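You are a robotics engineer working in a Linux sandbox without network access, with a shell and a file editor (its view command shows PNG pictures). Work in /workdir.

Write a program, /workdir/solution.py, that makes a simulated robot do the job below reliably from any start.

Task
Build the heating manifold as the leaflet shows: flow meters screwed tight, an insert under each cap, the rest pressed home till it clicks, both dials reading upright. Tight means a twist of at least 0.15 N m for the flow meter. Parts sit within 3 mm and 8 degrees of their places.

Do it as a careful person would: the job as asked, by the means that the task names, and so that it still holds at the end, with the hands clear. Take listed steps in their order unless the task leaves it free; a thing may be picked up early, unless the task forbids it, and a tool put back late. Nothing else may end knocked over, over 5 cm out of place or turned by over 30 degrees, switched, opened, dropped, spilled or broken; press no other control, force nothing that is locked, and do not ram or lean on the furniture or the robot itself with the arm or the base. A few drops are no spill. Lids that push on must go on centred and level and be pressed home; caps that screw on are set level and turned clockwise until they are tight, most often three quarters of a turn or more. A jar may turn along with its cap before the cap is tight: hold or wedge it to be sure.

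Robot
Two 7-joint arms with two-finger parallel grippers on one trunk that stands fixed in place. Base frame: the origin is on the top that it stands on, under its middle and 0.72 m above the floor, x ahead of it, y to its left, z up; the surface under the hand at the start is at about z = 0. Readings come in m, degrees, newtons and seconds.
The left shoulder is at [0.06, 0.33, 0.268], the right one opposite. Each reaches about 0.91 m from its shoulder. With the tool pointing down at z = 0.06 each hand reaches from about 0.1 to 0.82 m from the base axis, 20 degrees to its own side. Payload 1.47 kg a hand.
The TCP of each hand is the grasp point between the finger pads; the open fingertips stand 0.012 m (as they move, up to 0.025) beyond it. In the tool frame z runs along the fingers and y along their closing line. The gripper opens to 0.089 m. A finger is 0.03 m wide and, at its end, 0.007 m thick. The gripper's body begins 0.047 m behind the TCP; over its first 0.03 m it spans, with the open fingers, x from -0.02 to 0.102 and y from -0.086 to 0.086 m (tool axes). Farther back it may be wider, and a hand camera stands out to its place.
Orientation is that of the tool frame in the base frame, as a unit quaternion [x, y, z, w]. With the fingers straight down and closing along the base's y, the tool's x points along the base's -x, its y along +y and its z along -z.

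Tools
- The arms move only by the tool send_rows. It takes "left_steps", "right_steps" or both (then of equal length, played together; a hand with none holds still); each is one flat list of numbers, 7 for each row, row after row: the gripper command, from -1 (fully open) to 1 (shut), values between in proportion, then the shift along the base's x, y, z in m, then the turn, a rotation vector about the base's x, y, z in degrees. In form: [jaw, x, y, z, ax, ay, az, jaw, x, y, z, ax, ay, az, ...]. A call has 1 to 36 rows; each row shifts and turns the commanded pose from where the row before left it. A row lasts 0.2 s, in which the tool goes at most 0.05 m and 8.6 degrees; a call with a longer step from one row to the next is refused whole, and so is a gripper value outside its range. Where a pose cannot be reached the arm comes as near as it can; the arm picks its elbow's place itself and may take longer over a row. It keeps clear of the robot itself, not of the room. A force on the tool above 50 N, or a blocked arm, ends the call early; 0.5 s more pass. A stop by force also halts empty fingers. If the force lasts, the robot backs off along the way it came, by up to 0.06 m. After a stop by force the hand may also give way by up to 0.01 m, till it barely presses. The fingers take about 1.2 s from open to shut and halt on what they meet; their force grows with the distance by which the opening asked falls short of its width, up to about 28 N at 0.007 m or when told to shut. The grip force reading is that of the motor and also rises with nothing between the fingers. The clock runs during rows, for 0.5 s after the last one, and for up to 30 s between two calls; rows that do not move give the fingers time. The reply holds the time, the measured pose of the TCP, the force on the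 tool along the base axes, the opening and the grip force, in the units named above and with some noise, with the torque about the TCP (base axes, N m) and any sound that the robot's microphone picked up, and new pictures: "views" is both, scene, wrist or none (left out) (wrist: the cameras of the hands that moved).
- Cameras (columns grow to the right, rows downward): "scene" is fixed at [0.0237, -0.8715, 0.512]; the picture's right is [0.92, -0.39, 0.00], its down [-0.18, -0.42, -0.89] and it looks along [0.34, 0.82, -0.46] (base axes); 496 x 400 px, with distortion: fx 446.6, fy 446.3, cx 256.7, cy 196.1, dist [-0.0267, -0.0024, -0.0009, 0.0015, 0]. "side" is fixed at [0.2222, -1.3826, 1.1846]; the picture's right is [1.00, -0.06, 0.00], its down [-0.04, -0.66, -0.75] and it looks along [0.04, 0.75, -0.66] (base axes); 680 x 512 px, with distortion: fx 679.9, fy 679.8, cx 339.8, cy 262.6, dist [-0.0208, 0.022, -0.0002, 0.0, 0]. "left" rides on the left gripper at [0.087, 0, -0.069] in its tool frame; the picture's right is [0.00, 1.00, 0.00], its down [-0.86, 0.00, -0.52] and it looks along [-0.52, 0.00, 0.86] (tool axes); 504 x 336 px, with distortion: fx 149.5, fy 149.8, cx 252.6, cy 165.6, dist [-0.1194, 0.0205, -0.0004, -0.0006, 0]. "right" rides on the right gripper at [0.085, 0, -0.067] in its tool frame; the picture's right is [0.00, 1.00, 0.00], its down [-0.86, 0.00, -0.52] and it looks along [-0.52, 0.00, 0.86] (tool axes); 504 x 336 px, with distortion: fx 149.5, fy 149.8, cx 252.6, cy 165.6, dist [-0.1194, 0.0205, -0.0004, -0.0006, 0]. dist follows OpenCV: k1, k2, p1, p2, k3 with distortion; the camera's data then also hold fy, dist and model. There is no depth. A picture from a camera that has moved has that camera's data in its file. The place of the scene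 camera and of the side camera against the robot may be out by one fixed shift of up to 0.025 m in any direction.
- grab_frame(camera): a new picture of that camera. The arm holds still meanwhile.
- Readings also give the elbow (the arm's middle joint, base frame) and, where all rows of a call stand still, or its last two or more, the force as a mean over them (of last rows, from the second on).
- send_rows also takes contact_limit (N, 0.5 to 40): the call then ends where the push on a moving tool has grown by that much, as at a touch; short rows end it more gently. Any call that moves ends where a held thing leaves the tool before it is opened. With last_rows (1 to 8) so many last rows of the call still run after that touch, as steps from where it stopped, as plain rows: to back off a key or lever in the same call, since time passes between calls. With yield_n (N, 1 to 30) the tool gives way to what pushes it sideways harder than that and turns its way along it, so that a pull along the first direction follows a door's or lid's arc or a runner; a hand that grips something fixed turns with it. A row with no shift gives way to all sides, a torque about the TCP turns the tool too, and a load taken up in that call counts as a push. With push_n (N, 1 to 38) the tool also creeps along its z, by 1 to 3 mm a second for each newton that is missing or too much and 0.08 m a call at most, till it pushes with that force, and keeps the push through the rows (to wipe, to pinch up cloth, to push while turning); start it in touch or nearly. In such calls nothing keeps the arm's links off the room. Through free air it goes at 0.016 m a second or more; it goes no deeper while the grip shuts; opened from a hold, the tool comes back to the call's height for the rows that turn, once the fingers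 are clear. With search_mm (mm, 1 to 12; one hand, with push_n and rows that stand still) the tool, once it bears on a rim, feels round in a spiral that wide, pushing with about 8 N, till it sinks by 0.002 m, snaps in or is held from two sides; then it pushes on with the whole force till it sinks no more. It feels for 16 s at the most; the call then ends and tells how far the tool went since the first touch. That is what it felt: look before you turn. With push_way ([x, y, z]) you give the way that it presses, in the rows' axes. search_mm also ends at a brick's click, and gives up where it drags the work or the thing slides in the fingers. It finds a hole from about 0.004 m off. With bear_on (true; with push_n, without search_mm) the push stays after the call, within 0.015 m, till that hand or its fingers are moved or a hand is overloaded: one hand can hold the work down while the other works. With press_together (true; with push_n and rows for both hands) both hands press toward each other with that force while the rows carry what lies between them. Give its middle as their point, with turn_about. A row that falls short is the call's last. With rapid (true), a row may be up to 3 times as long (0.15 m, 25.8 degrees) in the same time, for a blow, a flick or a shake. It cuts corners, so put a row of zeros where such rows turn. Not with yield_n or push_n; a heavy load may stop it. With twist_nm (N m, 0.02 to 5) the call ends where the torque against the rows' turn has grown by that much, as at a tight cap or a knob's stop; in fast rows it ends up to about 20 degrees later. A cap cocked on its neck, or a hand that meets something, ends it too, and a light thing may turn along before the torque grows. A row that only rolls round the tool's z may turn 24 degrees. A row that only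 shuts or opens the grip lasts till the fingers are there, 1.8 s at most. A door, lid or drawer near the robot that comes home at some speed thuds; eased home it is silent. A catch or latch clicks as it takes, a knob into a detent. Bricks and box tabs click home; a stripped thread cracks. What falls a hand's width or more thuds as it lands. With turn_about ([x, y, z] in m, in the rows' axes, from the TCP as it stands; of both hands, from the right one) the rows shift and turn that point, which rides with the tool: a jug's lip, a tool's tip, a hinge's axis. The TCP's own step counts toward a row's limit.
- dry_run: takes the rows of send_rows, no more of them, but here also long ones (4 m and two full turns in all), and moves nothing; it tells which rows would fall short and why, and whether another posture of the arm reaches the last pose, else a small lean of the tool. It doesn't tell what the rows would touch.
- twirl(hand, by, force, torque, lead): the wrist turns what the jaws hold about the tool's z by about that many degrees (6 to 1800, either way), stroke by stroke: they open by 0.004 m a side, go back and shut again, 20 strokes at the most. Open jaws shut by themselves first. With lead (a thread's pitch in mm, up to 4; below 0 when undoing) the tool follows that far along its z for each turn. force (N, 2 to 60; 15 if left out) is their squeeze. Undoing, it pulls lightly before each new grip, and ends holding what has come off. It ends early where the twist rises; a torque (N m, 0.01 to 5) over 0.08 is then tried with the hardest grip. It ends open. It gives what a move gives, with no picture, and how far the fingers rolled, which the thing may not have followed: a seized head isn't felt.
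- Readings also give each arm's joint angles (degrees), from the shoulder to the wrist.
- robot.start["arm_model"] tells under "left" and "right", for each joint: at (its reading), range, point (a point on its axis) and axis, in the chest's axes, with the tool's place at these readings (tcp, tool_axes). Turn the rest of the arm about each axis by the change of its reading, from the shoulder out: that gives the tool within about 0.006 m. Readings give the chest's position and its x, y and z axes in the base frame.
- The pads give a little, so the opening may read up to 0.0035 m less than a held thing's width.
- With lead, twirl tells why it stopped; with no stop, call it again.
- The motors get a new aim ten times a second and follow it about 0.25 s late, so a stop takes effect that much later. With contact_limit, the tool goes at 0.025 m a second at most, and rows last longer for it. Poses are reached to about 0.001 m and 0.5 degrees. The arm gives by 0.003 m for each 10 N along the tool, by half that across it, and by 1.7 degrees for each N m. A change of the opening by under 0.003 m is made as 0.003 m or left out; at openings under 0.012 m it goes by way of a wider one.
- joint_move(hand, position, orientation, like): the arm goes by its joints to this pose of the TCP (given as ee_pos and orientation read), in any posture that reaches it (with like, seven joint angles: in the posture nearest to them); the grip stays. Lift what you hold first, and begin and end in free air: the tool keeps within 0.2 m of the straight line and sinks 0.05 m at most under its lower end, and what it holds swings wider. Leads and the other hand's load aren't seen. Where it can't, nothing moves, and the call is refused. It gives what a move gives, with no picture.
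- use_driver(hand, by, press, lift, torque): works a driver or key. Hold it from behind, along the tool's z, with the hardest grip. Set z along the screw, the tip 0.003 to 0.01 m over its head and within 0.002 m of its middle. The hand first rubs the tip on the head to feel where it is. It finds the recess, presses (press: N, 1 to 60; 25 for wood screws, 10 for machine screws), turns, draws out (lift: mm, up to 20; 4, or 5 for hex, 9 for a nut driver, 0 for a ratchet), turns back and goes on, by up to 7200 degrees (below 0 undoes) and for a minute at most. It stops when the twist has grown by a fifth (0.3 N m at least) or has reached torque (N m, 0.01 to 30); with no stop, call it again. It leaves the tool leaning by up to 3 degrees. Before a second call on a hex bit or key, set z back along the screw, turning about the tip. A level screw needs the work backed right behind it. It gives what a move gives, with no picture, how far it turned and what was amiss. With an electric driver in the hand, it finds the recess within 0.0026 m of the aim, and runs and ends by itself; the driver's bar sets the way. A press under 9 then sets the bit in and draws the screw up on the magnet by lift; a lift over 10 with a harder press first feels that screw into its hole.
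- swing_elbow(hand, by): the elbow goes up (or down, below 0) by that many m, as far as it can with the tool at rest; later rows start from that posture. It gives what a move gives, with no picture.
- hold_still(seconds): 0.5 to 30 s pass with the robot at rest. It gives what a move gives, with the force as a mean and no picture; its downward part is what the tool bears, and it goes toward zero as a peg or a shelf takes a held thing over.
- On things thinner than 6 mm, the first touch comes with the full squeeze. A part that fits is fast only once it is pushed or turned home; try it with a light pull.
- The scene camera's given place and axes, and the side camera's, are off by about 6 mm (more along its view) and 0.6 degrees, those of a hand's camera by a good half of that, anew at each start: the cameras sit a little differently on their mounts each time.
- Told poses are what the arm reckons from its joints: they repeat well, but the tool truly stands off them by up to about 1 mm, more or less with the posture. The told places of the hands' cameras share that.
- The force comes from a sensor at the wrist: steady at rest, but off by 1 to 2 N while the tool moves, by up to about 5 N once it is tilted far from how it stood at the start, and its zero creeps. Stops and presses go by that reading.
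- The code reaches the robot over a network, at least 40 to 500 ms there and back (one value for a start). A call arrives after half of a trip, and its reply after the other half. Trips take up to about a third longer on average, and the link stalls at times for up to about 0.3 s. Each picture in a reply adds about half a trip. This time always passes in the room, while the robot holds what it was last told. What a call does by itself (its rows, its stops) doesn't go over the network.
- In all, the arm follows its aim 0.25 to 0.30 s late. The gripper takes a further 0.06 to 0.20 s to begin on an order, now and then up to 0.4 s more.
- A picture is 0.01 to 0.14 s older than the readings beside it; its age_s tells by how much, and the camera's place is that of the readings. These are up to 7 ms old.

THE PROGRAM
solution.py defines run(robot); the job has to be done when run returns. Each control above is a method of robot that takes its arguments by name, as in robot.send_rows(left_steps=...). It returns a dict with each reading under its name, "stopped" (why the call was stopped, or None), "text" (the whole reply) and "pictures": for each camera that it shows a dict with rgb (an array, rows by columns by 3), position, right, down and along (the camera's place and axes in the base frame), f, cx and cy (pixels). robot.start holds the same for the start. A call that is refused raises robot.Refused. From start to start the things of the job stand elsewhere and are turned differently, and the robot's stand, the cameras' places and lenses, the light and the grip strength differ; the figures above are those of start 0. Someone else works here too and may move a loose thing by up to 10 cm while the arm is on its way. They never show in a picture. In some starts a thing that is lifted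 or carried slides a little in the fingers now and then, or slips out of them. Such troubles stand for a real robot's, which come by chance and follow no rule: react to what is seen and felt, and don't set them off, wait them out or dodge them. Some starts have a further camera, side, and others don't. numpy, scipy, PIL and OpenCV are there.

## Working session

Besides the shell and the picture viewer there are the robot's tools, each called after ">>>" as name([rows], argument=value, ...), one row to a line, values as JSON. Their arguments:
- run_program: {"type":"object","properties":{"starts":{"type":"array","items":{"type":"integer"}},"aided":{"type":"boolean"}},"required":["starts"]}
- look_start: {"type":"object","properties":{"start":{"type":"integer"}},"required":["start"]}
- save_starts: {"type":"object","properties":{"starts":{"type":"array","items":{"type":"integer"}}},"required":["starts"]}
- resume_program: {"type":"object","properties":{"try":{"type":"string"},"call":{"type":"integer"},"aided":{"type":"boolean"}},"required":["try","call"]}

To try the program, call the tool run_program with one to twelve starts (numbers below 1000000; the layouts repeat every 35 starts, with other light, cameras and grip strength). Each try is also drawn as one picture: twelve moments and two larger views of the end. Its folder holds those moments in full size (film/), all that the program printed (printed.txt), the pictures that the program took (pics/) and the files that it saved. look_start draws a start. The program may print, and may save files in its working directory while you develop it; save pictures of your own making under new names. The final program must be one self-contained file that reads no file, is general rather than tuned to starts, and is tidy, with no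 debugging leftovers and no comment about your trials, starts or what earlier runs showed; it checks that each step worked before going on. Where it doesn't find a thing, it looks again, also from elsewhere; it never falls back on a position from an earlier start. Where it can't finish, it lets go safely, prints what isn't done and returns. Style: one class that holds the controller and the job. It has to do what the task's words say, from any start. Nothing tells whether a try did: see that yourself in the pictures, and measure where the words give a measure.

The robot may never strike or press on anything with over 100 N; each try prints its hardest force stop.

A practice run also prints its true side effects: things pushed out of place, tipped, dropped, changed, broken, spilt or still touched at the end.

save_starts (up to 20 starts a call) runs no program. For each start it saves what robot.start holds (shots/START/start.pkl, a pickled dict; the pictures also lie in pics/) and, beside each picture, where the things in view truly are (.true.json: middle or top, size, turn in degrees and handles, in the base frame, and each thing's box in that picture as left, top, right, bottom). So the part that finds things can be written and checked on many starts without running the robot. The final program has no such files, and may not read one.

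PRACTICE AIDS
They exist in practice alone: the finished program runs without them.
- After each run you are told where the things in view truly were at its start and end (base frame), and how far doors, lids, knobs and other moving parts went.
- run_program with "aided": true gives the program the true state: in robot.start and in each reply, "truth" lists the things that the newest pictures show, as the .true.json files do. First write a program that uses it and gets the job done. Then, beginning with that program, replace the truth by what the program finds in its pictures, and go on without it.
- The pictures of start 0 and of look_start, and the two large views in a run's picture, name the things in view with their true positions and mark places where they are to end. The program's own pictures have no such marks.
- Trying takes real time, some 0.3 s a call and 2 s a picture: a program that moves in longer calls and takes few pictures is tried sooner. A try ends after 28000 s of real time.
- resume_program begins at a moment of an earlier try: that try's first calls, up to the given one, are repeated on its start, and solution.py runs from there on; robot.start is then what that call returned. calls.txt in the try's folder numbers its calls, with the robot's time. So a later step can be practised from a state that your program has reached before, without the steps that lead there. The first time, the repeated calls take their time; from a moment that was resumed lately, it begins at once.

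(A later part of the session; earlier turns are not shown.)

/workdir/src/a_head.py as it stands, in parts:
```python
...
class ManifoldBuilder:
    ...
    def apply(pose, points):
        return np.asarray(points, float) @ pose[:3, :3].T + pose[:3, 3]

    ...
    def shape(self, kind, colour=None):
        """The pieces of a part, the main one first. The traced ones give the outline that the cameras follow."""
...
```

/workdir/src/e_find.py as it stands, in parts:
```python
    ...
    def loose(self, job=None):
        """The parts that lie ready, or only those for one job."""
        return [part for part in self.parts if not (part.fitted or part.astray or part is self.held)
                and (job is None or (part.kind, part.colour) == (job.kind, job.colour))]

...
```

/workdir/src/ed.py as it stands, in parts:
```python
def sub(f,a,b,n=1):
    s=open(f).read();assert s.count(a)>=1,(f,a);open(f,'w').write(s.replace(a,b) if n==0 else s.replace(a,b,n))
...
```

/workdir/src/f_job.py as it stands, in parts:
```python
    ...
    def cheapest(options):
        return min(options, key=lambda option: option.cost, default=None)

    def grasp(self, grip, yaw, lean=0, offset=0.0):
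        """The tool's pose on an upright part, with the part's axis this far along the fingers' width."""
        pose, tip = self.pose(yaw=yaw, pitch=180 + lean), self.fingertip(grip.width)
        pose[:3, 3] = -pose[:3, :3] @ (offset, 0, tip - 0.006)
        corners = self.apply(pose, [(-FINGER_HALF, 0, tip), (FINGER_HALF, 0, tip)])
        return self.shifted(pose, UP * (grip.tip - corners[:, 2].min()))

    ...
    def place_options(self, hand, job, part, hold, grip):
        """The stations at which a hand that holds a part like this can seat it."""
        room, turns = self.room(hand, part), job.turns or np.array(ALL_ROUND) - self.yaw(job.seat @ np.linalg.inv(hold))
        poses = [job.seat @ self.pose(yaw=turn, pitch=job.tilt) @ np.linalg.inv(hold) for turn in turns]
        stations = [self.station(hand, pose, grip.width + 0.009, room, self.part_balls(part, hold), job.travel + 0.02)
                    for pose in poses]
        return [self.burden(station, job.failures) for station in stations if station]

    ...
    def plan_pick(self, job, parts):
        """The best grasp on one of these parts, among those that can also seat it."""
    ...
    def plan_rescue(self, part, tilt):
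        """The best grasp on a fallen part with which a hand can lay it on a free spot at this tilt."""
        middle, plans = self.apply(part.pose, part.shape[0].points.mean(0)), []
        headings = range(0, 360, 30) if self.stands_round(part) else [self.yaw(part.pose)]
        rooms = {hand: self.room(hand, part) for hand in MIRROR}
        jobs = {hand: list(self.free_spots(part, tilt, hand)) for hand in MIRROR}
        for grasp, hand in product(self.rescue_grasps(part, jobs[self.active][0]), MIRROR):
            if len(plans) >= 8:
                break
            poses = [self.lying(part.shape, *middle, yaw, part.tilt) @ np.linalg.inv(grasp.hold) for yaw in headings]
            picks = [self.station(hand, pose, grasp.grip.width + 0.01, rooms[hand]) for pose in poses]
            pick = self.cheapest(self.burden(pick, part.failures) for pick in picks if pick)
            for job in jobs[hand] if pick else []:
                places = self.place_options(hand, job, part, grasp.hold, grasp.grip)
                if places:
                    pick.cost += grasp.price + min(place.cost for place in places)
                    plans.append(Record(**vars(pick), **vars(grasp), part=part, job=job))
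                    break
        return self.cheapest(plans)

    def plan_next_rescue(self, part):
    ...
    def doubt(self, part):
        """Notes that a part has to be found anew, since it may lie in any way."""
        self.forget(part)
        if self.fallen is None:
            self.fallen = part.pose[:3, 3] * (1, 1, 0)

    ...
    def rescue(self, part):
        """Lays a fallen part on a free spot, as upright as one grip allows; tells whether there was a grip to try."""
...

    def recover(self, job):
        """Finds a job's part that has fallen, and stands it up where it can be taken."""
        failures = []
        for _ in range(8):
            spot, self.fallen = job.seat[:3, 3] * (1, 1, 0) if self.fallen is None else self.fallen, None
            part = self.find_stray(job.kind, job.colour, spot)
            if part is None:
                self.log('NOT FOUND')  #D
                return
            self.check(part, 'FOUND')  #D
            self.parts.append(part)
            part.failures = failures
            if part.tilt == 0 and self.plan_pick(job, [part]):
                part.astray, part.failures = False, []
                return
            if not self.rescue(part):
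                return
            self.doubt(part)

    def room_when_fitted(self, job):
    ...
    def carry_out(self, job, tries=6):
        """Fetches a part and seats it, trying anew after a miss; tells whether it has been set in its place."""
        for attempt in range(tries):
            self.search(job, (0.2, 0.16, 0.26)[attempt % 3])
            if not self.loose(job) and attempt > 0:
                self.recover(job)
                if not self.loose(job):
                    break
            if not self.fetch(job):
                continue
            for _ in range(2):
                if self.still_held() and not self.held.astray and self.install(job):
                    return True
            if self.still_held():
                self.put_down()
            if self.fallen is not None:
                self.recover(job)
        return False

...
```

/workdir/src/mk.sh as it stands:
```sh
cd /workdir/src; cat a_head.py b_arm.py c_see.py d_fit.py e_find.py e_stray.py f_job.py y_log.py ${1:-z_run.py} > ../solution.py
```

```bash
cd /workdir/src; cat c_see.py e_stray.py
```

```text
    # ---------------------------------------------------------------- cameras

    def make_view(self, hand, picture):
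        """A hand camera's picture, balanced on the gripper's grey body, with its camera's data."""
        rgb = picture['rgb'].astype(np.float32)
        grey = np.median(rgb[-30:-5, 190:320].reshape(-1, 3), axis=0)
        gain = grey.mean() / grey
        rgb = np.minimum(rgb * gain, 255 * gain.min())
        view = Record(hand=hand, rgb=cv2.GaussianBlur(rgb, (0, 0), 0.6), tool=self.tool(hand), width=self.opening(hand),
                      position=np.array(picture['position'], float),
                      axes=np.array([picture[key] for key in ('right', 'down', 'along')], float),
                      focal=np.array([picture['f'], picture.get('fy', picture['f'])]),
                      centre=np.array([picture['cx'], picture['cy']]), dist=np.array(picture['dist'], float))
        view.free = self.finger_mask(view)
        return view

    def take_view(self, hand):
        reply = self.robot.grab_frame(camera=hand)
        self.truth = reply.get('truth')  #D
        self.log('view', hand)  #D
        return self.make_view(hand, reply['pictures'][hand])

    def camera(self, view):
        """The true place and axes of a view's camera."""
        error = self.mount[view.hand]
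        return view.position + error[:3] @ view.axes, cv2.Rodrigues(error[3:])[0] @ view.axes

    def project(self, view, points):
        origin, axes = self.camera(view)
        seen = (np.asarray(points) - origin) @ axes.T
        depth = np.maximum(seen[..., 2], 0.2 * np.linalg.norm(seen, axis=-1))
        x, y = seen[..., 0] / depth, seen[..., 1] / depth
        k1, k2, p1, p2, k3 = view.dist
        r2 = x * x + y * y
        gain = 1 + r2 * (k1 + r2 * (k2 + r2 * k3))
        bent = [x * gain + 2 * p1 * x * y + p2 * (r2 + 2 * x * x), y * gain + p1 * (r2 + 2 * y * y) + 2 * p2 * x * y]
        return np.stack(bent, -1) * view.focal + view.centre

    def sample(self, view, image, points):
        """An image's values where these points of the room show in it; zero outside."""
        at = self.project(view, points).astype(np.float32)
        return cv2.remap(image, at[..., 0], at[..., 1], cv2.INTER_LINEAR)

    @staticmethod
    def plane(xs, ys, z):
        return np.stack(np.meshgrid(xs, ys, [z], indexing='ij'), -1)[:, :, 0]

    @staticmethod
    def bench_mask(view):
        red, green, blue = cv2.split(cv2.GaussianBlur(view.rgb, (0, 0), 1.0))
        mask = ((green > 1.06 * np.maximum(red, blue)) & (green > 25)).astype(np.float32)
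        return cv2.morphologyEx(mask, cv2.MORPH_OPEN, np.ones((5, 5), np.uint8)) * view.free

    def note_bench(self, view):
        """Adds the green bench that a view shows to the map; the wall and the leaflet stand where it ends."""
        self.bench |= self.sample(view, self.bench_mask(view), self.plane(self.bench_x, self.bench_y, 0)) > 0.5
        self.left_edge = self.bench_y[self.bench.sum(0) > 15].max(initial=0.47)
        around = self.plane(np.arange(-18, 19) * BENCH_CELL, np.arange(-46, 47) * BENCH_CELL, 0)
        within = (self.bench_x > 0.4) & (self.bench_x < 0.65)
        astray = 0 if self.manifold is None else 2 * np.maximum(np.abs(self.bench_y - self.manifold[1, 3]) - 0.1, 0)
        best = 0.3
        for yaw in range(-16, 17, 2):
            x, y, _ = np.moveaxis(around @ self.turn(2, yaw), -1, 0)
            front, behind = ((np.abs(y) < LEAFLET_HALF) & (np.abs(x - middle) < 0.015) for middle in (-0.015, 0.015))
            score = cv2.filter2D(self.bench.astype(np.float32), -1, front / front.sum() - 2 * behind / behind.sum())
            score = score[within] - astray
            i, j = np.unravel_index(score.argmax(), score.shape)
            if score[i, j] > best:
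                best, self.leaflet = score[i, j], self.pose(self.bench_x[within][i], self.bench_y[j], 0, yaw)

    def spot_manifold(self, views):
        """The rough pose of the manifold: where the two rows of brass ports show best."""
        cell = 0.003
        xs, ys = np.arange(0.1, 0.6, cell), np.arange(-0.6, 0.7, cell)
        radius = np.hypot(*np.mgrid[-10:11, -10:11]) * cell
        inner, outer = radius < 0.014, (radius > 0.018) & (radius < 0.026)
        kernel = (inner / inner.sum() - outer / outer.sum()).astype(np.float32)
        spots = 0
        for view in views:
            red, green, blue = cv2.split(view.rgb)
            brass = np.clip((np.minimum(red, 1.3 * green) - blue) / (view.rgb.max(2) + 15), 0, 1)
            brass[FREE_ROWS:] = 0
            spots = np.maximum(spots, cv2.filter2D(self.sample(view, brass, self.plane(xs, ys, 0.07)), -1, kernel))
        best, pose = 0, None
        for yaw in range(-15, 16):
            shifts = self.apply(self.pose(yaw=yaw), [(x, y, 0) for x in (-BAR, BAR) for y in PORTS]) / cell
            score = np.mean([cv2.warpAffine(spots, np.float32([[1, 0, -dy], [0, 1, -dx]]), spots.shape[::-1])
                             for dx, dy, _ in shifts], axis=0)
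            i, j = np.unravel_index(score.argmax(), score.shape)
            if score[i, j] > best:
                best, pose = score[i, j], self.pose(xs[i], ys[j], 0, yaw)
        return pose

    def viewpoints(self, hand, spot, height):
        """Poses and postures from which a hand's camera looks down on a spot, the handiest first."""
        room, tool = self.room(hand), self.carried_balls(hand)
        found = []
        for yaw in range(0, 360, 30):
            point = spot[:2] + 0.02 * self.turn(2, yaw)[:2, 0]
            point = np.clip(point, (0.18, -1), (0.45, self.left_edge - 0.11))
            for side, nearest, farthest in ((-MIRROR[hand], 0.22, 2), (MIRROR[hand], 0.28, 0.62)):
                base = SHOULDER[:2] * (1, side)
                reach = np.linalg.norm(point - base)
                point = base + (point - base) * np.clip(reach, nearest, farthest) / reach
            pose = self.pose(*point, height, yaw, 180)
            joints, cost = self.postures(hand, pose)
            if not len(joints):
                continue
            joints = joints[cost.argmin()]
            behind = (spot[:2] - point) @ pose[:2, 0]
            off = np.linalg.norm(spot[:2] - point) + 2 * max(-0.04 - behind, 0)
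            if self.clearance(hand, joints, room, tool)[0] > 0.025:
                effort = cost.min() + 0.1 * np.linalg.norm(joints - self.joints(hand))
                found.append(Record(pose=pose, joints=joints, yaw=yaw, cost=effort + 400 * off))
        return sorted(found, key=lambda option: option.cost)

    def open_share(self, spot, pose):
        """How much of the bench round a spot the manifold leaves in sight for the camera of a tool in this pose."""
        around = np.linspace(-0.012, 0.012, 4)
        points = self.plane(spot[0] + around, spot[1] + around, 0.01).reshape(-1, 1, 3)
        rays = self.apply(pose, CAMERA) - points
        along = points + rays / rays[..., 2:] * np.arange(0.02, 0.12, 0.008)[:, None]  # from the bars' underside up
        return np.all(self.column_gaps(self.cover(), along.reshape(-1, 3)).reshape(len(points), -1) > 0, axis=1).mean()

    def look_at(self, hand, spot, height=0.2, unlike=(), share=0):
        """A view of a spot from above, turned away from the given earlier views and open by at least this share."""
        options = [option for option in self.viewpoints(hand, np.asarray(spot), height)
                   if not any(self.alike(option.pose, view.tool, 0.02, 20) for view in unlike)
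                   and (not share or self.open_share(spot, option.pose) >= share)]
        for option in options:
            apart = [abs((option.yaw - self.yaw(view.tool) + 180) % 360 - 180) for view in unlike]
            option.cost += 2 * max(90 - min(apart, default=90), 0)
        for option in sorted(options, key=lambda option: option.cost)[:4]:
            self.take_over(hand)
            if self.travel(hand, option.joints, option.pose):
                return self.take_view(hand)
        return None

    # ---------------------------------------------------------------- finding a fallen part

    def paint(self, view, pieces):
        """The hue that these pieces, each with its pose, give each pixel of a view."""
        canvas, origin = np.zeros_like(view.free), self.camera(view)[0]
        placed = [(HUES[piece.colour], self.apply(pose, piece.points)) for piece, pose in pieces]
        for hue, points in sorted(placed, key=lambda piece: -np.linalg.norm(piece[1].mean(0) - origin)):
            cv2.fillConvexPoly(canvas, cv2.convexHull(self.project(view, points).round().astype(np.int32)), hue)
        return canvas

    def known_pieces(self):
        """All that is known to stand on the bench, piece by piece, with the poses."""
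        stripes = [self.box(colour, (x + side, x + side), (y - 0.04, y + 0.04), (0.04, 0.052))
                   for colour, x in (('red', BAR), ('blue', -BAR)) for side in (-0.017, 0.017) for y in PORTS]
        outlets = [self.disc('brass', 0.0115, 0.004, 0.029, x, y) for x in (-BAR, BAR) for y in PORTS]
        feet = [self.disc('grey', radius + 0.008, 0, min(top, 0.1), x, y) for x, y, *_, radius, top in BASES + TRUNK]
        things = [(part.shape, part.pose) for part in self.parts]
        things += [(self.steel_shape(7) + self.brass_shape() + stripes + outlets, self.manifold), (feet, np.eye(4))]
        if self.leaflet is not None:
            ys, zs = np.linspace(-LEAFLET_HALF, LEAFLET_HALF, 9), np.linspace(0, LEAFLET_HEIGHT, 7)
            sheet = self.box('white', (0, 0.01), ys, zs)
            things.append(([sheet], self.leaflet @ self.pose(pitch=LEAFLET_LEAN)))
        return [(piece, pose) for shape, pose in things for piece in shape]

    def note_evidence(self, view, shape):
        """Rates for each hue how far a pixel speaks for a stray part or against it; what is known counts as nothing."""
        maps, level, light = self.colour_maps(view), view.rgb.max(2) + 5, view.rgb @ np.float32((0.3, 0.6, 0.1))
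        green = np.clip(((view.rgb[..., 1] - view.rgb[..., 0]) / level - 0.025) / 0.04, 0, 1 - maps['blue'])
        ground = np.maximum(green, maps['wood'] * (1 - maps['gilt']))
        ground_light = cv2.GaussianBlur(light * ground, (0, 0), 15) / (cv2.GaussianBlur(ground, (0, 0), 15) + 1e-6)
        shade = np.clip((0.6 - light / (ground_light + 1)) / 0.2, 0, 1)
        grey = 1 - np.max([ground, shade, maps['red'], maps['blue'], maps['gilt']], axis=0)
        glass = np.minimum(grey + maps['red'], 1)  # a sight glass lets its red head and float show through
        black = self.dips(level) * (1 - ground)
        hues = np.array([0 * light, maps['red'], maps['blue'], maps['gilt'], grey, black, glass])
        known, own = self.known_pieces(), HUES[shape[0].colour]
        view.open = view.free * (self.paint(view, known) == 0)
        steel = self.paint(view, [(piece, self.manifold) for piece in self.steel_shape(7)]) > 0  # it mirrors the bench
        view.evidence = (hues - (1 - hues) * np.maximum(ground * ~steel, 0.5 * view.open)) * view.free
        for colour in ('red', 'blue', 'gilt', 'grey', 'glass'):
            hue, plain = HUES[colour], colour in ('grey', 'glass')
            alike = [(piece, pose) for piece, pose in known if plain or HUES[piece.colour] in (hue, HUES['glass'])]
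            explained = cv2.dilate(self.paint(view, alike), np.ones((7, 7), np.uint8))
            view.evidence[hue] = np.minimum(view.evidence[hue], explained == 0)
        # A hollow is darker than the part all round it. It weighs most, for it alone tells which way up a part is.
        hollow = 3 * np.minimum(view.evidence[HUES['black']], self.dips(level, view.evidence[own] > 0.9))
        view.evidence[0], view.evidence[HUES['black']] = 0, hollow
        view.patches = view.evidence[own].clip(0)
        view.evidence[own] -= hollow.clip(0, 2) * (own != HUES['grey'])

    @staticmethod
    def dips(level, mask=1):
        """How surely each pixel is darker than those of the mask that enclose it."""
        rim = cv2.morphologyEx(level * mask, cv2.MORPH_CLOSE, cv2.getStructuringElement(cv2.MORPH_ELLIPSE, (35, 35)))
        return np.clip((0.8 - level / (rim + 1)) / 0.2, 0, 1)

    def likeness(self, views, shape, pose):
        """How many pixels speak for a part in this pose, less those against it; and how many could."""
        score = area = 0
        for view in views:
            canvas = self.paint(view, [(piece, pose) for piece in shape])
            x, y, width, height = cv2.boundingRect(canvas)
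            window = np.s_[..., max(y - 4, 0):y + height + 4, max(x - 4, 0):x + width + 4]
            hues, evidence = canvas[window], view.evidence[window]
            around = (cv2.dilate(hues, np.ones((7, 7), np.uint8)) > 0) & (hues == 0)
            score += np.take_along_axis(evidence, hues[None], 0).sum()
            score -= view.patches[window][around].sum()
            area += np.where(view.open[window], 1, 0.3)[hues > 0].sum()
        return score, area

    def lying(self, shape, x, y, z, yaw, tilt):
        """The pose of a part with the middle of its main piece at a point."""
        return self.pose(x, y, z, yaw, tilt) @ self.pose(*-shape[0].points.mean(0))

    def lying_height(self, shape, tilt):
        """How high the middle of a part's main piece is above what it lies on."""
        return -min(self.apply(self.lying(shape, 0, 0, 0, 0, tilt), piece.points)[:, 2].min() for piece in shape)

    def stray_spots(self, views, middle, reach, heights, least=0.06):
        """Where the views show patches of a part's main colour that nothing explains, the likeliest first."""
        around = np.arange(-reach, reach, CELL)
        grid = np.array([self.plane(middle[0] + around, middle[1] + around, z) for z in heights])
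        scores = np.zeros(grid.shape[:3])
        for view, (level, plane) in product(views, enumerate(grid)):
            patches = self.sample(view, view.patches, plane)
            surroundings = self.ring_mean(patches, 0.032, 0.044)
            scores[level] += cv2.GaussianBlur(patches, (0, 0), 5) - 2 * surroundings - heights[level]
        for _ in range(3):
            spot = grid.reshape(-1, 3)[scores.argmax()]
            if scores.max() > least and self.leaflet_gaps(spot[None])[0] > 0:
                self.best = scores.max()  #D
                yield spot
            scores[np.linalg.norm(grid[..., :2] - spot[:2], axis=3) < 0.04] = 0

    def fit_stray(self, views, kind, colour, spot):
        """How a part lies whose main piece is near a spot; None where the views don't bear that out."""
        shape, steepest = self.shape(kind, colour), max(KINDS[kind].tilts) + 25

        def rated(numbers):
            numbers = *numbers[:4], np.clip(numbers[4], -steepest, steepest)
            return self.likeness(views, shape, self.lying(shape, *numbers))[0], *numbers

        def improved(best, spread):
            for shrink in np.linspace(1, 0.1, 100):
                best = max(best, rated(best[1:] + shrink * self.dice.normal(0, spread) * (self.dice.random(5) < 0.6)))
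            return best

        def fitted(point, tilts, spread):
            for _ in range(2):
                turns = [rated((*point, yaw, tilt)) for yaw in ALL_ROUND for tilt in tilts]
                rival = max(turn for turn in turns if np.cos(np.radians(turn[4] - max(turns)[4])) < 0.4)
                best = max(improved(turn, spread) for turn in (max(turns), rival))
                point = best[1:4]
            return best

        rests = [(tilt, 0) for tilt in KINDS[kind].tilts]
        if spot[2] > KINDS[kind].seat:
            rests += [(0, KINDS[kind].seat + KINDS[kind].catch)]
        elif self.on_block(spot, 0.01):
            rests += [(tilt, BLOCK_TOP) for tilt in KINDS[kind].tilts] + [(0, KINDS[kind].rest)]
        fits = [fitted((*spot[:2], support + self.lying_height(shape, tilt)), [tilt], (0.004, 0.004, 0, 15, 0))
                for tilt, support in rests]
        plain = odd = max(fits)
        # Close to other things, it may also lean on them.
        if self.column_gaps(self.room(self.active).columns, spot[None] * (1, 1, 0)).min() < 0.03:
            spread = (0.003, 0.003, 0.004, 12, 12)
            odd = max(improved(plain, spread), fitted(spot, range(0, steepest, 30), spread))
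        score, *middle, yaw, tilt = odd if odd[0] > 1.15 * plain[0] else plain
        tilt = (tilt + 180) % 360 - 180
        pose = self.lying(shape, *middle, yaw + 180 * (tilt < 0), abs(tilt))
        share = score / max(self.likeness(views, shape, pose)[1], 1)
        self.log('stray', kind, np.array(plain[1:4]), np.array(plain[4:]), round(float(plain[0])), np.array(odd[1:4]), np.array(odd[4:]), round(float(odd[0])), float(share))  #D
        self.info = (plain, odd, sorted(fits), share)  #D
        if share < 0.3:
            return None
        return Record(kind=kind, colour=colour, shape=shape, pose=pose, tilt=abs(tilt) if abs(tilt) > 6 else 0,
                      fitted=False, astray=True, view=None, distance=1)

    def examine(self, kind, colour, spot, views):
        """Looks at a spot from close by and from two sides; gives the fallen part that lies there, if any."""
        close = []
        for share, height, _ in product((0.85, 0.6, 0.3, 0), (0.125, 0.17, 0.21), range(2)):
            if len(close) < 2:
                close += filter(None, [self.view_of(spot, height, close, share)])
        for view in close:
            self.note_evidence(view, self.shape(kind, colour))
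        views = views + close
        for middle in self.stray_spots(views, spot, 0.06, np.arange(0.01, 0.11, 0.008)):
            return self.fit_stray(views, kind, colour, middle) if len(views) > 1 else None
        return None

    def find_stray(self, kind, colour, spot):
        """Looks for a fallen part, from a spot on outwards."""
        places = self.plane((0.2, 0.42), np.arange(-0.7, min(self.left_edge, 0.8), 0.2), 0).reshape(-1, 3)
        views, examined = [], []
        for place in [spot, spot, *sorted(places, key=lambda place: np.linalg.norm(place - spot))]:
            view = self.view_of(place, 0.2, views[-1:])
            if view is None:
                continue
            views.append(view)
            self.note_bench(view)
            self.note_evidence(view, self.shape(kind, colour))
            least = 0.06 if len(views) == 2 else 0.18
            for patch in self.stray_spots([view], view.tool[:3, 3], 0.25, [0.02], least):
                if any(np.linalg.norm(patch - old) < 0.04 for old in examined):
                    continue
                self.log('patch', patch, float(self.best))  #D
                examined.append(patch)
                part = self.examine(kind, colour, patch, [view])
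                if part:
                    return part
        return None
```

```bash
cd /workdir/src; cat t_res.py t_edge.py z_edge.py z_res.py; cat ../w/res_new.txt | tail -30; cat rs.sh
```

```text
from t_scene import *
S=pickle.load(open('/workdir/w/strays.pkl','rb'))
def setup(s):
    r,b=scene(s['n']%35);b.leaflet,b.left_edge=s['leaflet'],s['left_edge']
    for job in b.jobs: job.seat=b.manifold@job.seat
    same=[k for k,j in enumerate(b.jobs) if (j.kind,j.colour)==(s['kind'],s['colour'])];k=same[s['i']%len(same)]
    for j in b.jobs[:k+1]:
        p=b.loose(j)[0];p.fitted=True;p.pose=j.seat
    b.forget(p);b.active='left'
    part=Record(kind=s['kind'],colour=s['colour'],shape=b.shape(s['kind'],s['colour']),pose=s['pose'],tilt=s['tilt'],fitted=False,astray=True,failures=[])
    b.parts.append(part);return b,part,b.jobs[k]
if __name__=='__main__':
  idx=[int(a) for a in sys.argv[1:]]
  for s in S:
    if idx and s['i'] not in idx: continue
    b,part,job=setup(s);t0=time.time();out=[]
    for step in range(5):
        if part.tilt==0 and (p:=b.plan_pick(job,[part])): out.append(f'OK({p.cost:.0f})');break
        plan=b.plan_next_rescue(part)
        if plan is None: out.append('NONE');break
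        o=min(b.place_options(plan.hand,plan.job,part,plan.hold,plan.grip),key=lambda o:o.cost+0.05*np.linalg.norm(o.joints-plan.joints))
        y,l,of,dp=plan.style;out.append(f'{plan.hand[0]}{y}/{l}/{of*1000:.0f}/{dp*1000:.0f}>{plan.job.tilt:.0f}({plan.cost:.0f},b{plan.brink*1000:.1f})')
        P=o.pose@plan.hold;tilt=min(KINDS[part.kind].tilts,key=lambda t:abs(t-plan.job.tilt+1))
        part.tilt=tilt;part.pose=b.lying(part.shape,*b.apply(P,part.shape[0].points.mean(0))[:2],b.lying_height(part.shape,tilt),b.yaw(P),tilt)
    print(s['i'],s['kind'][:5],round(s['tilt']),((s['pose']-b.manifold)[:2,3]*1000).round().astype(int),' '.join(out),f'{time.time()-t0:.0f}s',flush=True)
"""t_edge.py SIDE : inserts along the near bar's edge, in the scene of start 127"""
from t_scene import *
def case(n,out,y,yaw,side,tilt=78,k=5):
    r,b=scene(n)
    for job in b.jobs: job.seat=b.manifold@job.seat
    for j in b.jobs[:k+1]:
        p=b.loose(j)[0];p.fitted=True;p.pose=j.seat
    b.forget(p);b.active='left';sh=b.shape('valve insert')
    P=b.lying(sh,0,0,b.lying_height(sh,tilt),yaw,tilt);c=b.apply(P,(0,0,0.0175))
    P=b.shifted(P,b.apply(b.manifold,(-BAR+side*(0.017+out),y,0))-c*(1,1,0))
    part=Record(kind='valve insert',colour=None,shape=sh,pose=P,tilt=tilt,fitted=False,astray=True,failures=[]);b.parts.append(part)
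    return b,part
if __name__=='__main__':
  n,side=int(sys.argv[1]),int(sys.argv[2])
  for out in map(float,sys.argv[3].split(',')):
    row=[]
    for yaw in (0,45,90,135,180):
        b,part=case(n,out/1000,-0.01,yaw,side);t0=time.time();p=b.plan_next_rescue(part)
        row.append('NONE' if p is None else f"{p.hand[0]}{p.style[0]%360}/{p.style[1]}/{p.style[2]*1000:.0f}/{p.style[3]*1000:.0f}>{p.job.tilt:.0f}({p.cost:.0f},b{p.brink*1000:.1f})")
    print(n,side,out,' '.join(f'{x:28}' for x in row),f'{time.time()-t0:.0f}s',flush=True)

def run(robot):
    b=ManifoldBuilder(robot);rng=np.random.default_rng(int(abs(robot.start['pictures']['left']['rgb'].sum())%100000)+SEED)
    b.jobs=b.jobs[:8]+b.jobs[12:13];b.jobs[8].placed=b.jobs[8].done=True;chosen={4,5,6,7}
    carry=b.carry
    def slipping(hand,job):
        k=[i for i,j in enumerate(b.jobs) if j is job]
        if not k or k[0] not in chosen: return carry(hand,job)
        chosen.remove(k[0]);part=b.held
        options=b.place_options(hand,job,part,part.hold,part.grip);H=min(options,key=lambda o:o.cost).hover
        x,y=rng.choice((-1,1,1))*rng.uniform(0.012,0.036),rng.uniform(-0.09,0.22)
        for n in range(12):
            P=H.copy();P[:2,3]=b.apply(b.manifold,(-BAR+x,y,0))[:2];P[2,3]+=0.01*n
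            P[:3,:3]=Rotation.from_rotvec(rng.normal(0,4,3),degrees=True).as_matrix()@P[:3,:3]
            qs,c=b.postures(hand,P)
            if len(qs) and b.clearance(hand,qs[c.argmin()],b.room(hand),b.carried_balls(hand))[0]>0.01 and b.travel(hand,qs[c.argmin()],P): break
        b.log('SLIP',job.kind,job.colour,round(x,3),b.tool(hand)[:3,3])
        b.set_jaws(hand,part.grip.width+0.006);b.call('hold_still',seconds=2);b.set_jaws(hand,0)
        return None,None
    b.carry=slipping;b.run()
SEED=1

def run(robot):
    robot.start['pictures']={h:robot.grab_frame(camera=h)['pictures'][h] for h in MIRROR}
    b=ManifoldBuilder(robot);b.manifold=np.array([[1.0, -0.000522, 0.0, 0.323221], [0.000522, 1.0, 0.0, -0.042496], [0.0, 0.0, 1.0, 0.0], [0.0, 0.0, 0.0, 1.0]]);b.mount={'left':np.array([-0.000127, 0.000828, -0.001763, -0.000676, -5.6e-05, 0.003427]),'right':np.array([-0.003867, -0.000427, 0.00318, -0.001537, -0.001465, 0.000875])}
    b.leaflet=np.array([[0.997564, 0.069756, 0.0, 0.52], [-0.069756, 0.997564, 0.0, -0.09], [0.0, 0.0, 1.0, 0.0], [0.0, 0.0, 0.0, 1.0]]);b.left_edge=0.6250000000000013;b.blocks=[(0.255892, 0.373176, 17.525568, 0.056956, 0.107948, 0.0, 0.024), (0.206385, -0.458077, 78.690071, 0.065542, 0.056128, 0.0, 0.024)]
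    for job in b.jobs: job.seat=b.manifold@job.seat
    for j in b.jobs[:DONE]:
        j.done=j.placed=True;b.parts.append(Record(kind=j.kind,colour=j.colour,shape=b.shape(j.kind,j.colour),pose=j.seat,fitted=True,astray=False,tilt=0,failures=[]))
    b.active=min(MIRROR,key=lambda h:-np.abs(b.joints(h)-PARKED).max());b.fallen=np.array([0.3,0.0,0])
    note=b.note_bench;b.note_bench=lambda v:None
    job=b.jobs[DONE];b.notice(b.view_of(np.array([0.28,0.33,0]),0.2));b.notice(b.view_of(np.array([0.28,-0.33,0]),0.2));n=len(b.loose(job));b.recover(job)
    print('loose',n,len(b.loose(job)));print(b.carry_out(job) if len(b.loose(job))>n else 'no');b.park(b.active)
DONE=4
20 valve 78 [ -8 310] l0/45/-9/4>-0(119,b0.0) OK(69) 3s
21 valve 78 [ 27 142] r180/-15/0/1>-0(138,b0.0) OK(52) 3s
22 flow  0 [ 67 230] OK(27) 0s
23 flow  90 [-170  329] l357/-8/0/8>90(165,b0.0) l180/-30/9/1>-0(219,b0.5) OK(138) 4s
24 flow  90 [ 11 309] l289/15/-5/8>90(233,b0.0) l180/-30/5/1>-0(194,b0.0) OK(139) 5s
25 handl 90 [-20 244] l-134/0/10/4>90(84,b0.0) l0/60/-9/1>-0(230,b0.0) OK(56) 3s
26 therm 54 [36 37] r180/-15/-5/8>-0(78,b0.0) OK(38) 2s
27 air v 90 [  56 -223] l108/0/0/8>90(-5,b0.0) r0/45/-9/8>-0(95,b0.0) OK(31) 5s
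28 air v 90 [   8 -209] l271/0/0/8>90(-7,b0.0) r0/45/-9/8>-0(95,b0.0) OK(30) 4s
29 cap 180 [-179  -57] l180/-45/5/4>90(115,b0.0) l180/-45/0/1>-0(95,b0.0) OK(35) 2s
31 cap 90 [-149 -143] l180/-15/0/8>25(29,b0.0) OK(60) 2s
32 cap 180 [  -5 -192] l0/60/-18/1>90(204,b0.0) r180/-30/0/4>-0(123,b0.0) OK(33) 2s
33 valve 78 [-202  314] l-85/8/-12/8>78(117,b0.1) l180/-45/9/4>-0(92,b0.0) OK(51) 6s
34 valve 78 [-57 133] r183/0/-15/1>78(100,b0.7) r0/0/-8/8>78(20,b0.0) r0/0/-8/8>78(20,b0.0) r0/0/-8/8>78(20,b0.0) r0/0/-8/8>78(20,b0.0) 14s
36 flow  90 [ -8 161] l257/0/0/8>90(12,b0.0) l0/45/-9/4>-0(107,b0.0) OK(28) 4s
37 flow  90 [-33 521] l9/0/0/8>90(-38,b0.0) l0/60/-9/8>-0(100,b0.0) OK(28) 3s
38 flow  90 [-35 214] l172/0/0/8>90(-32,b0.0) l180/-30/5/4>-0(107,b0.0) OK(27) 3s
39 handl 0 [  48 -270] OK(92) 0s
40 therm 0 [ 16 -59] OK(33) 0s
41 air v 90 [  96 -234] r0/45/-9/8>-0(99,b0.0) OK(53) 2s
42 air v 90 [ 305 -523] r180/-15/-5/4>-0(174,b0.0) OK(51) 2s
43 cap 90 [11 37] l98/0/-2/8>90(28,b0.6) r180/-45/0/4>-0(115,b0.0) OK(57) 6s
44 cap 0 [-276   12] OK(113) 4s
45 cap 180 [-188 -433] r180/-30/0/1>90(153,b0.0) r180/-30/0/1>-0(165,b0.0) OK(58) 2s
46 valve 78 [-53 156] r-47/0/15/4>78(86,b0.0) r0/45/-9/4>-0(105,b0.0) OK(71) 7s
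47 valve 0 [ 27 442] OK(76) 2s
48 valve 0 [ -5 302] OK(46) 1s
49 flow  90 [117 407] l180/-15/-14/1>-0(227,b0.0) OK(134) 1s
50 flow  90 [150 362] l0/45/-9/4>-0(123,b0.0) OK(135) 1s
51 flow  90 [ 69 324] l0/45/-5/4>-0(125,b0.0) OK(134) 1s
# short story of the recoveries in runs
for d in "$@"; do echo "== $d"; grep -E "SLIP|TRUTH|FOUND|RESCUE|MISSED|NOT |PUT DOWN|NO WAY|REGRIP|stray|left the tool|blocked" $d/log.txt | python3 -c "
import sys,re
out=[]
for l in sys.stdin:
    l=re.sub(r'\s+',' ',l).strip();t=l.split(' ');k=t[1]
    if k=='SLIP': out.append('\n'+t[0]+' '+' '.join(t[2:4])[:9]+' '+re.search(r" (-?\d\.\d+) \[",l).group(1))
    elif k=='TRUTH': pass
    elif k=='stray': out.append('s'+t[-1])
    elif k=='truth': out.append('[true '+t[-1]+' e'+str(round(max(abs(float(x)) for x in re.search(r'\[(.*?)\]',l).group(1).split())))+']')
    elif k=='RESCUE': out.append(t[2][0]+t[3]+'>'+t[4])
    else: out.append(' '.join(t[1:3]) if k in('NO','NOT','PUT') else k[:9])
print(' '.join(out))
"; done
```

```bash
cd /workdir/src; mkdir -p ../bak/v22; cp [a-f]_*.py y_log.py z_*.py ../bak/v22/; python - <<'E'
from ed import sub
sub('f_job.py','''        middle, plans = self.apply(part.pose, part.shape[0].points.mean(0)), []
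''','''        middle, best = self.apply(part.pose, part.shape[0].points.mean(0)), None
''')
sub('f_job.py','''            if len(plans) >= 8:
                break
''','''            if best and grasp.price > best.cost - 25:
                break
''')
sub('f_job.py','''            for job in jobs[hand] if pick else []:
                places = self.place_options(hand, job, part, grasp.hold, grasp.grip)
                if places:
                    pick.cost += grasp.price + min(place.cost for place in places)
                    plans.append(Record(**vars(pick), **vars(grasp), part=part, job=job))
                    break
        return self.cheapest(plans)
''','''            if pick is None or best and pick.cost + grasp.price > best.cost - 15:
                continue
            for job in jobs[hand]:
                places = self.place_options(hand, job, part, grasp.hold, grasp.grip)
                if places:
                    pick.cost += grasp.price + min(place.cost for place in places)
                    best = self.cheapest(filter(None, [best, Record(**vars(pick), **vars(grasp), part=part, job=job)]))
                    break
        return best
''')
sub('f_job.py','''    def recover(self, job):
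        """Finds a job's part that has fallen, and stands it up where it can be taken."""
        failures = []
        for _ in range(8):
''','''    def recover(self, job, hidden=False):
        """Finds a job's part that has fallen, and stands it up where it can be taken; a hidden one is moved anyway."""
        failures = []
        for _ in range(8):
''')
sub('f_job.py','''            if part.tilt == 0 and self.plan_pick(job, [part]):
                part.astray, part.failures = False, []
                return
            if not self.rescue(part):
                return
            self.doubt(part)
''','''            ready = part.tilt == 0 and self.plan_pick(job, [part])
            if ready and not hidden or not self.rescue(part):
                part.astray, part.failures = not ready, []
                return
            self.doubt(part)
            hidden = False
''')
sub('f_job.py','''            if not self.loose(job) and attempt > 0:
                self.recover(job)
''','''            if not self.loose(job) and attempt > 0:
                self.recover(job, hidden=attempt > 1)
''')
E
sh mk.sh; cat ed.py; grep -n "def loose" -A6 e_find.py; grep -n "def forget" -A6 e_find.py; nproc; time python t_res.py > ../w/res_new2.txt; paste -d'\n' ../w/res_new.txt ../w/res_new2.txt | cut -c1-170
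```

```text
def sub(f,a,b,n=1):
    s=open(f).read();assert s.count(a)>=1,(f,a);open(f,'w').write(s.replace(a,b) if n==0 else s.replace(a,b,n))
def between(f,a,b,new):
    s=open(f).read();i=s.index(a);j=s.index(b,i) if b else len(s);open(f,'w').write(s[:i]+new+s[j:])
132:    def loose(self, job=None):
133-        """The parts that lie ready, or only those for one job."""
134-        return [part for part in self.parts if not (part.fitted or part.astray or part is self.held)
135-                and (job is None or (part.kind, part.colour) == (job.kind, job.colour))]
136-
137-    def shown(self, view, part, cover):
138-        """The share of a part that nothing hides from a view."""
161:    def forget(self, part):
162-        self.parts = [other for other in self.parts if other is not part]
163-
2
0 handl 90 [133 -28] l179/0/0/1>90(64,b0.0) r0/60/-9/1>-0(263,b0.0) OK(84) 2s
0 handl 90 [133 -28] r179/0/0/1>90(65,b0.0) r0/60/-9/1>-0(253,b0.0) OK(84) 3s
1 therm 180 [   0 -196] r180/-45/9/1>90(194,b0.0) r180/-45/5/8>-0(64,b0.0) OK(58) 2s
1 therm 180 [   0 -196] l180/-30/5/1>90(192,b0.0) l180/-30/0/8>-0(59,b0.0) OK(32) 2s
2 air v 90 [  68 -402] r0/45/-9/8>-0(99,b0.0) OK(51) 1s
2 air v 90 [  68 -402] r0/45/-9/8>-0(99,b0.0) OK(51) 1s
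3 air v 90 [  -3 -276] r180/-45/18/8>-0(259,b0.5) OK(53) 2s
3 air v 90 [  -3 -276] r180/-45/18/8>-0(259,b0.5) OK(53) 2s
6 valve 78 [-289  126] r0/45/-9/4>-0(100,b0.0) OK(64) 2s
6 valve 78 [-289  126] r0/45/-9/4>-0(97,b0.0) OK(64) 2s
7 valve 78 [  4 -13] l-140/0/3/8>78(16,b0.0) l180/-15/0/4>-0(110,b0.0) OK(49) 4s
7 valve 78 [  4 -13] r-140/0/3/8>78(16,b0.0) r180/-45/9/4>-0(95,b0.0) OK(65) 5s
8 valve 78 [-208   12] r-3/-8/-2/4>78(58,b0.0) r180/-45/9/4>-0(95,b0.0) OK(62) 5s
8 valve 78 [-208   12] r12/-8/0/4>78(26,b0.0) r180/-45/9/4>-0(92,b0.0) OK(62) 5s
9 flow  90 [  5 101] r209/0/10/4>90(101,b0.0) r180/-30/5/4>-0(111,b0.0) OK(52) 6s
9 flow  90 [  5 101] r224/0/10/4>90(78,b0.0) r180/-30/5/4>-0(111,b0.0) OK(52) 7s
10 flow  65 [ 14 282] l0/30/-5/8>-0(20,b0.0) OK(31) 1s
10 flow  65 [ 14 282] r180/-15/0/8>-0(26,b0.0) OK(53) 1s
11 flow  90 [ 42 167] NONE 19s
11 flow  90 [ 42 167] NONE 18s
12 handl 180 [123 -81] l309/-8/-8/1>180(149,b0.0) r180/0/-9/1>135(113,b0.0) l180/-30/5/1>25(133,b0.0) OK(59) 5s
12 handl 180 [123 -81] r264/0/-15/1>180(133,b0.3) l180/0/-9/1>115(137,b0.0) l180/0/-5/4>25(112,b0.0) OK(63) 5s
13 therm 180 [ -42 -154] NONE 4s
13 therm 180 [ -42 -154] NONE 4s
14 air v 90 [ 123 -156] l264/0/0/8>90(-7,b0.0) l0/45/-9/8>-0(93,b0.0) OK(28) 4s
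14 air v 90 [ 123 -156] r264/0/0/8>90(4,b0.0) l0/45/-9/8>-0(100,b0.0) OK(28) 4s
15 air v 90 [ 120 -149] l472/8/-2/8>90(52,b0.0) l0/45/-9/8>-0(93,b0.0) OK(28) 4s
15 air v 90 [ 120 -149] r472/8/-2/4>90(52,b0.0) l0/45/-9/8>-0(93,b0.0) OK(28) 5s
16 cap 180 [-179 -169] r180/-30/0/1>90(154,b0.0) l0/45/0/1>-0(115,b0.0) OK(62) 3s
16 cap 180 [-179 -169] r180/-30/0/1>90(154,b0.0) l0/45/0/1>-0(113,b0.0) OK(32) 2s
17 cap 0 [ -73 -207] OK(32) 0s
17 cap 0 [ -73 -207] OK(32) 0s
18 cap 90 [-155 -166] r180/0/0/8>25(117,b0.0) OK(32) 1s
18 cap 90 [-155 -166] l180/-15/0/8>25(107,b0.0) OK(33) 2s
19 valve 78 [ 37 243] NONE 13s
19 valve 78 [ 37 243] NONE 14s
20 valve 78 [ -8 310] l0/45/-9/4>-0(119,b0.0) OK(69) 3s
20 valve 78 [ -8 310] l180/-45/9/1>-0(112,b0.0) OK(69) 3s
21 valve 78 [ 27 142] r180/-15/0/1>-0(138,b0.0) OK(52) 3s
21 valve 78 [ 27 142] r180/-15/0/1>-0(138,b0.0) OK(52) 2s
22 flow  0 [ 67 230] OK(27) 0s
22 flow  0 [ 67 230] OK(27) 0s
23 flow  90 [-170  329] l357/-8/0/8>90(165,b0.0) l180/-30/9/1>-0(219,b0.5) OK(138) 4s
23 flow  90 [-170  329] l357/-30/5/4>90(78,b0.3) l0/60/-9/8>-0(95,b0.0) OK(27) 9s
24 flow  90 [ 11 309] l289/15/-5/8>90(233,b0.0) l180/-30/5/1>-0(194,b0.0) OK(139) 5s
24 flow  90 [ 11 309] l214/-15/13/4>90(162,b1.6) l180/-30/5/1>-0(194,b0.0) OK(139) 13s
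25 handl 90 [-20 244] l-134/0/10/4>90(84,b0.0) l0/60/-9/1>-0(230,b0.0) OK(56) 3s
25 handl 90 [-20 244] l-134/0/10/4>90(84,b0.0) l0/60/-9/1>-0(230,b0.0) OK(56) 3s
26 therm 54 [36 37] r180/-15/-5/8>-0(78,b0.0) OK(38) 2s
26 therm 54 [36 37] r180/-15/-5/8>-0(78,b0.0) OK(38) 1s
27 air v 90 [  56 -223] l108/0/0/8>90(-5,b0.0) r0/45/-9/8>-0(95,b0.0) OK(31) 5s
27 air v 90 [  56 -223] r108/0/0/8>90(-5,b0.0) r0/45/-9/8>-0(103,b0.0) OK(31) 4s
28 air v 90 [   8 -209] l271/0/0/8>90(-7,b0.0) r0/45/-9/8>-0(95,b0.0) OK(30) 4s
28 air v 90 [   8 -209] r241/0/0/8>90(7,b0.0) r0/45/-9/8>-0(95,b0.0) OK(30) 4s
29 cap 180 [-179  -57] l180/-45/5/4>90(115,b0.0) l180/-45/0/1>-0(95,b0.0) OK(35) 2s
29 cap 180 [-179  -57] l180/-45/5/4>90(115,b0.0) l180/-45/0/4>-0(96,b0.0) OK(35) 1s
31 cap 90 [-149 -143] l180/-15/0/8>25(29,b0.0) OK(60) 2s
31 cap 90 [-149 -143] l180/-15/0/8>25(29,b0.0) OK(60) 2s
32 cap 180 [  -5 -192] l0/60/-18/1>90(204,b0.0) r180/-30/0/4>-0(123,b0.0) OK(33) 2s
32 cap 180 [  -5 -192] l0/60/-18/1>90(204,b0.0) r180/-30/0/4>-0(123,b0.0) OK(33) 2s
33 valve 78 [-202  314] l-85/8/-12/8>78(117,b0.1) l180/-45/9/4>-0(92,b0.0) OK(51) 6s
33 valve 78 [-202  314] l-85/15/-12/8>78(101,b0.1) l180/-15/0/4>-0(95,b0.0) OK(51) 8s
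34 valve 78 [-57 133] r183/0/-15/1>78(100,b0.7) r0/0/-8/8>78(20,b0.0) r0/0/-8/8>78(20,b0.0) r0/0/-8/8>78(20,b0.0) r0/0/-8/8>78(20,b0.0) 14s
34 valve 78 [-57 133] r3/0/13/1>78(100,b0.6) r180/-15/0/4>-0(95,b0.0) OK(59) 9s
36 flow  90 [ -8 161] l257/0/0/8>90(12,b0.0) l0/45/-9/4>-0(107,b0.0) OK(28) 4s
36 flow  90 [ -8 161] l77/0/0/8>90(22,b0.0) l0/60/-9/8>-0(101,b0.0) OK(28) 4s
37 flow  90 [-33 521] l9/0/0/8>90(-38,b0.0) l0/60/-9/8>-0(100,b0.0) OK(28) 3s
37 flow  90 [-33 521] l-6/0/0/8>90(-31,b0.0) l0/60/-9/8>-0(100,b0.0) OK(28) 3s
38 flow  90 [-35 214] l172/0/0/8>90(-32,b0.0) l180/-30/5/4>-0(107,b0.0) OK(27) 3s
38 flow  90 [-35 214] l187/0/0/8>90(-19,b0.0) l180/-30/5/4>-0(107,b0.0) OK(27) 3s
39 handl 0 [  48 -270] OK(92) 0s
39 handl 0 [  48 -270] OK(92) 0s
40 therm 0 [ 16 -59] OK(33) 0s
40 therm 0 [ 16 -59] OK(33) 0s
41 air v 90 [  96 -234] r0/45/-9/8>-0(99,b0.0) OK(53) 2s
41 air v 90 [  96 -234] r0/45/-9/8>-0(99,b0.0) OK(53) 2s
42 air v 90 [ 305 -523] r180/-15/-5/4>-0(174,b0.0) OK(51) 2s
42 air v 90 [ 305 -523] r180/-15/-5/4>-0(174,b0.0) OK(51) 2s
43 cap 90 [11 37] l98/0/-2/8>90(28,b0.6) r180/-45/0/4>-0(115,b0.0) OK(57) 6s
43 cap 90 [11 37] r98/0/3/8>90(114,b0.6) r180/-45/0/1>-0(113,b0.0) OK(57) 17s
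44 cap 0 [-276   12] OK(113) 4s
44 cap 0 [-276   12] OK(113) 4s
45 cap 180 [-188 -433] r180/-30/0/1>90(153,b0.0) r180/-30/0/1>-0(165,b0.0) OK(58) 2s
45 cap 180 [-188 -433] r180/-30/0/1>90(153,b0.0) r180/-30/0/1>-0(165,b0.0) OK(58) 4s
46 valve 78 [-53 156] r-47/0/15/4>78(86,b0.0) r0/45/-9/4>-0(105,b0.0) OK(71) 7s
46 valve 78 [-53 156] r-47/0/15/4>78(85,b0.0) r180/-30/5/1>-0(101,b0.0) OK(74) 8s
47 valve 0 [ 27 442] OK(76) 2s
47 valve 0 [ 27 442] OK(76) 2s
48 valve 0 [ -5 302] OK(46) 1s
48 valve 0 [ -5 302] OK(46) 1s
49 flow  90 [117 407] l180/-15/-14/1>-0(227,b0.0) OK(134) 1s
49 flow  90 [117 407] l180/-15/-14/1>-0(227,b0.0) OK(134) 1s
50 flow  90 [150 362] l0/45/-9/4>-0(123,b0.0) OK(135) 1s
50 flow  90 [150 362] l0/45/-9/8>-0(130,b0.0) OK(135) 1s
51 flow  90 [ 69 324] l0/45/-5/4>-0(125,b0.0) OK(134) 1s
51 flow  90 [ 69 324] l0/60/-9/8>-0(125,b0.0) OK(134) 1s
real	3m25.860s
user	3m22.474s
sys	0m0.560s
```

```bash
cd /workdir/src; sh mk.sh z_edge.py; cat z_drop.py z_slip.py
```

```text
def run(robot):
    import pickle,copy
    b=ManifoldBuilder(robot);b.survey();rng=np.random.default_rng(int(abs(robot.start['pictures']['left']['rgb'].sum())%100000));data=[];known=[]
    for job in b.jobs: job.seat=b.manifold@job.seat
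    def fallen(kind):
        for t in b.truth or []:
            c=np.array(t['centre'])
            if kind in t['name'] and all(np.linalg.norm(c[:2]-p.pose[:2,3])>0.008 for p in b.parts if p.kind==kind) and all(np.linalg.norm(c-k)>0.01 for k in known): return t
    for i in (17,16,15,14,13,12,11,10,9,8,7,6,5,3,2,1):
        job=b.jobs[i];b.search(job)
        if not b.fetch(job): job.done=True;continue
        job.done=True;hand,part=b.active,b.held;T=b.tool(hand)
        for _ in range(8):
            P=T.copy();P[:2,3]+=rng.uniform(0.15,0.9)*(job.seat[:2,3]-T[:2,3]);P[2,3]=rng.uniform(0.12,0.24)
            P[:3,:3]=Rotation.from_rotvec(rng.normal(0,5,3),degrees=True).as_matrix()@P[:3,:3]
            q=b.posture_near(hand,P,b.joints(hand))
            if q is not None and b.clearance(hand,q,b.room(hand),b.carried_balls(hand))[0]>0.02 and b.travel(hand,q,P): break
        b.set_jaws(hand,part.grip.width+0.006);b.call('hold_still',seconds=6);b.held=None;b.forget(part);b.set_jaws(hand,FULL_OPENING)
        views=[];t=None;here=b.tool(hand)[:3,3]*(1,1,0)
        for dy in (0,-0.25,0.25):
            v=b.look_at('left' if here[1]+dy>0.1 else 'right',here+(0,dy,0),0.3)
            if v: t=fallen(job.kind);views.append(v)
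            if t: break
        b.log('DROP',job.kind,job.colour,here,t and (t['centre'],t['tilt'],t['yaw']))
        if not t: continue
        c=np.array(t['centre']);known.append(c);hand='left' if c[1]>0.35 or (c[1]>-0.25 and b.active=='left') else 'right'
        views=views[-1:]
        for h in (0.2,0.125,0.11):
            v=b.look_at(hand,c*(1,1,0),h+max(c[2]-0.02,0),views[1:])
            if v: views.append(v)
        for v in views: v.rgb=v.rgb.astype(np.float16)
        data.append(dict(kind=job.kind,colour=job.colour,truth=t,views=views,manifold=b.manifold,mount=b.mount,leaflet=b.leaflet,left_edge=b.left_edge,blocks=list(b.blocks),bench=b.bench.copy(),
                         parts=[Record(kind=p.kind,colour=p.colour,shape=p.shape,pose=p.pose,fitted=p.fitted) for p in b.parts]))
        b.parts.append(Record(kind='x',colour=None,shape=[b.disc(None,0.03,0,0.022)],pose=b.pose(*c),fitted=True,failures=[]))
        pickle.dump(data,open('drops.pkl','wb'))

def run(robot):
    b=ManifoldBuilder(robot);rng=np.random.default_rng(int(abs(robot.start['pictures']['left']['rgb'].sum())%100000)+SEED)
    chosen={int(rng.choice(g)) for g in ((0,1,2,3),(4,5,6,7),(8,9,10,11),(12,13),(14,15),(16,17))}
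    carry=b.carry
    def slipping(hand,job):
        k=[i for i,j in enumerate(b.jobs) if j is job]
        if not k or k[0] not in chosen: return carry(hand,job)
        chosen.remove(k[0]);part=b.held;T=b.tool(hand)
        options=b.place_options(hand,job,part,part.hold,part.grip);H=min(options,key=lambda o:o.cost).hover
        for n in range(12):
            s=rng.uniform(0,1);P=T.copy();P[:3,3]+=s*(H[:3,3]-T[:3,3]);P[2,3]+=0.01*n
            P[:3,:3]=Rotation.from_rotvec(rng.normal(0,4,3),degrees=True).as_matrix()@P[:3,:3]
            q=b.posture_near(hand,P,b.joints(hand))
            if q is not None and b.clearance(hand,q,b.room(hand),b.carried_balls(hand))[0]>0.01 and b.travel(hand,q,P): break
        b.log('SLIP',job.kind,job.colour,round(s,2),b.tool(hand)[:3,3])
        b.set_jaws(hand,part.grip.width+0.006);b.call('hold_still',seconds=2);b.set_jaws(hand,0)
        return None,None
    b.carry=slipping;b.run()
SEED=2
```

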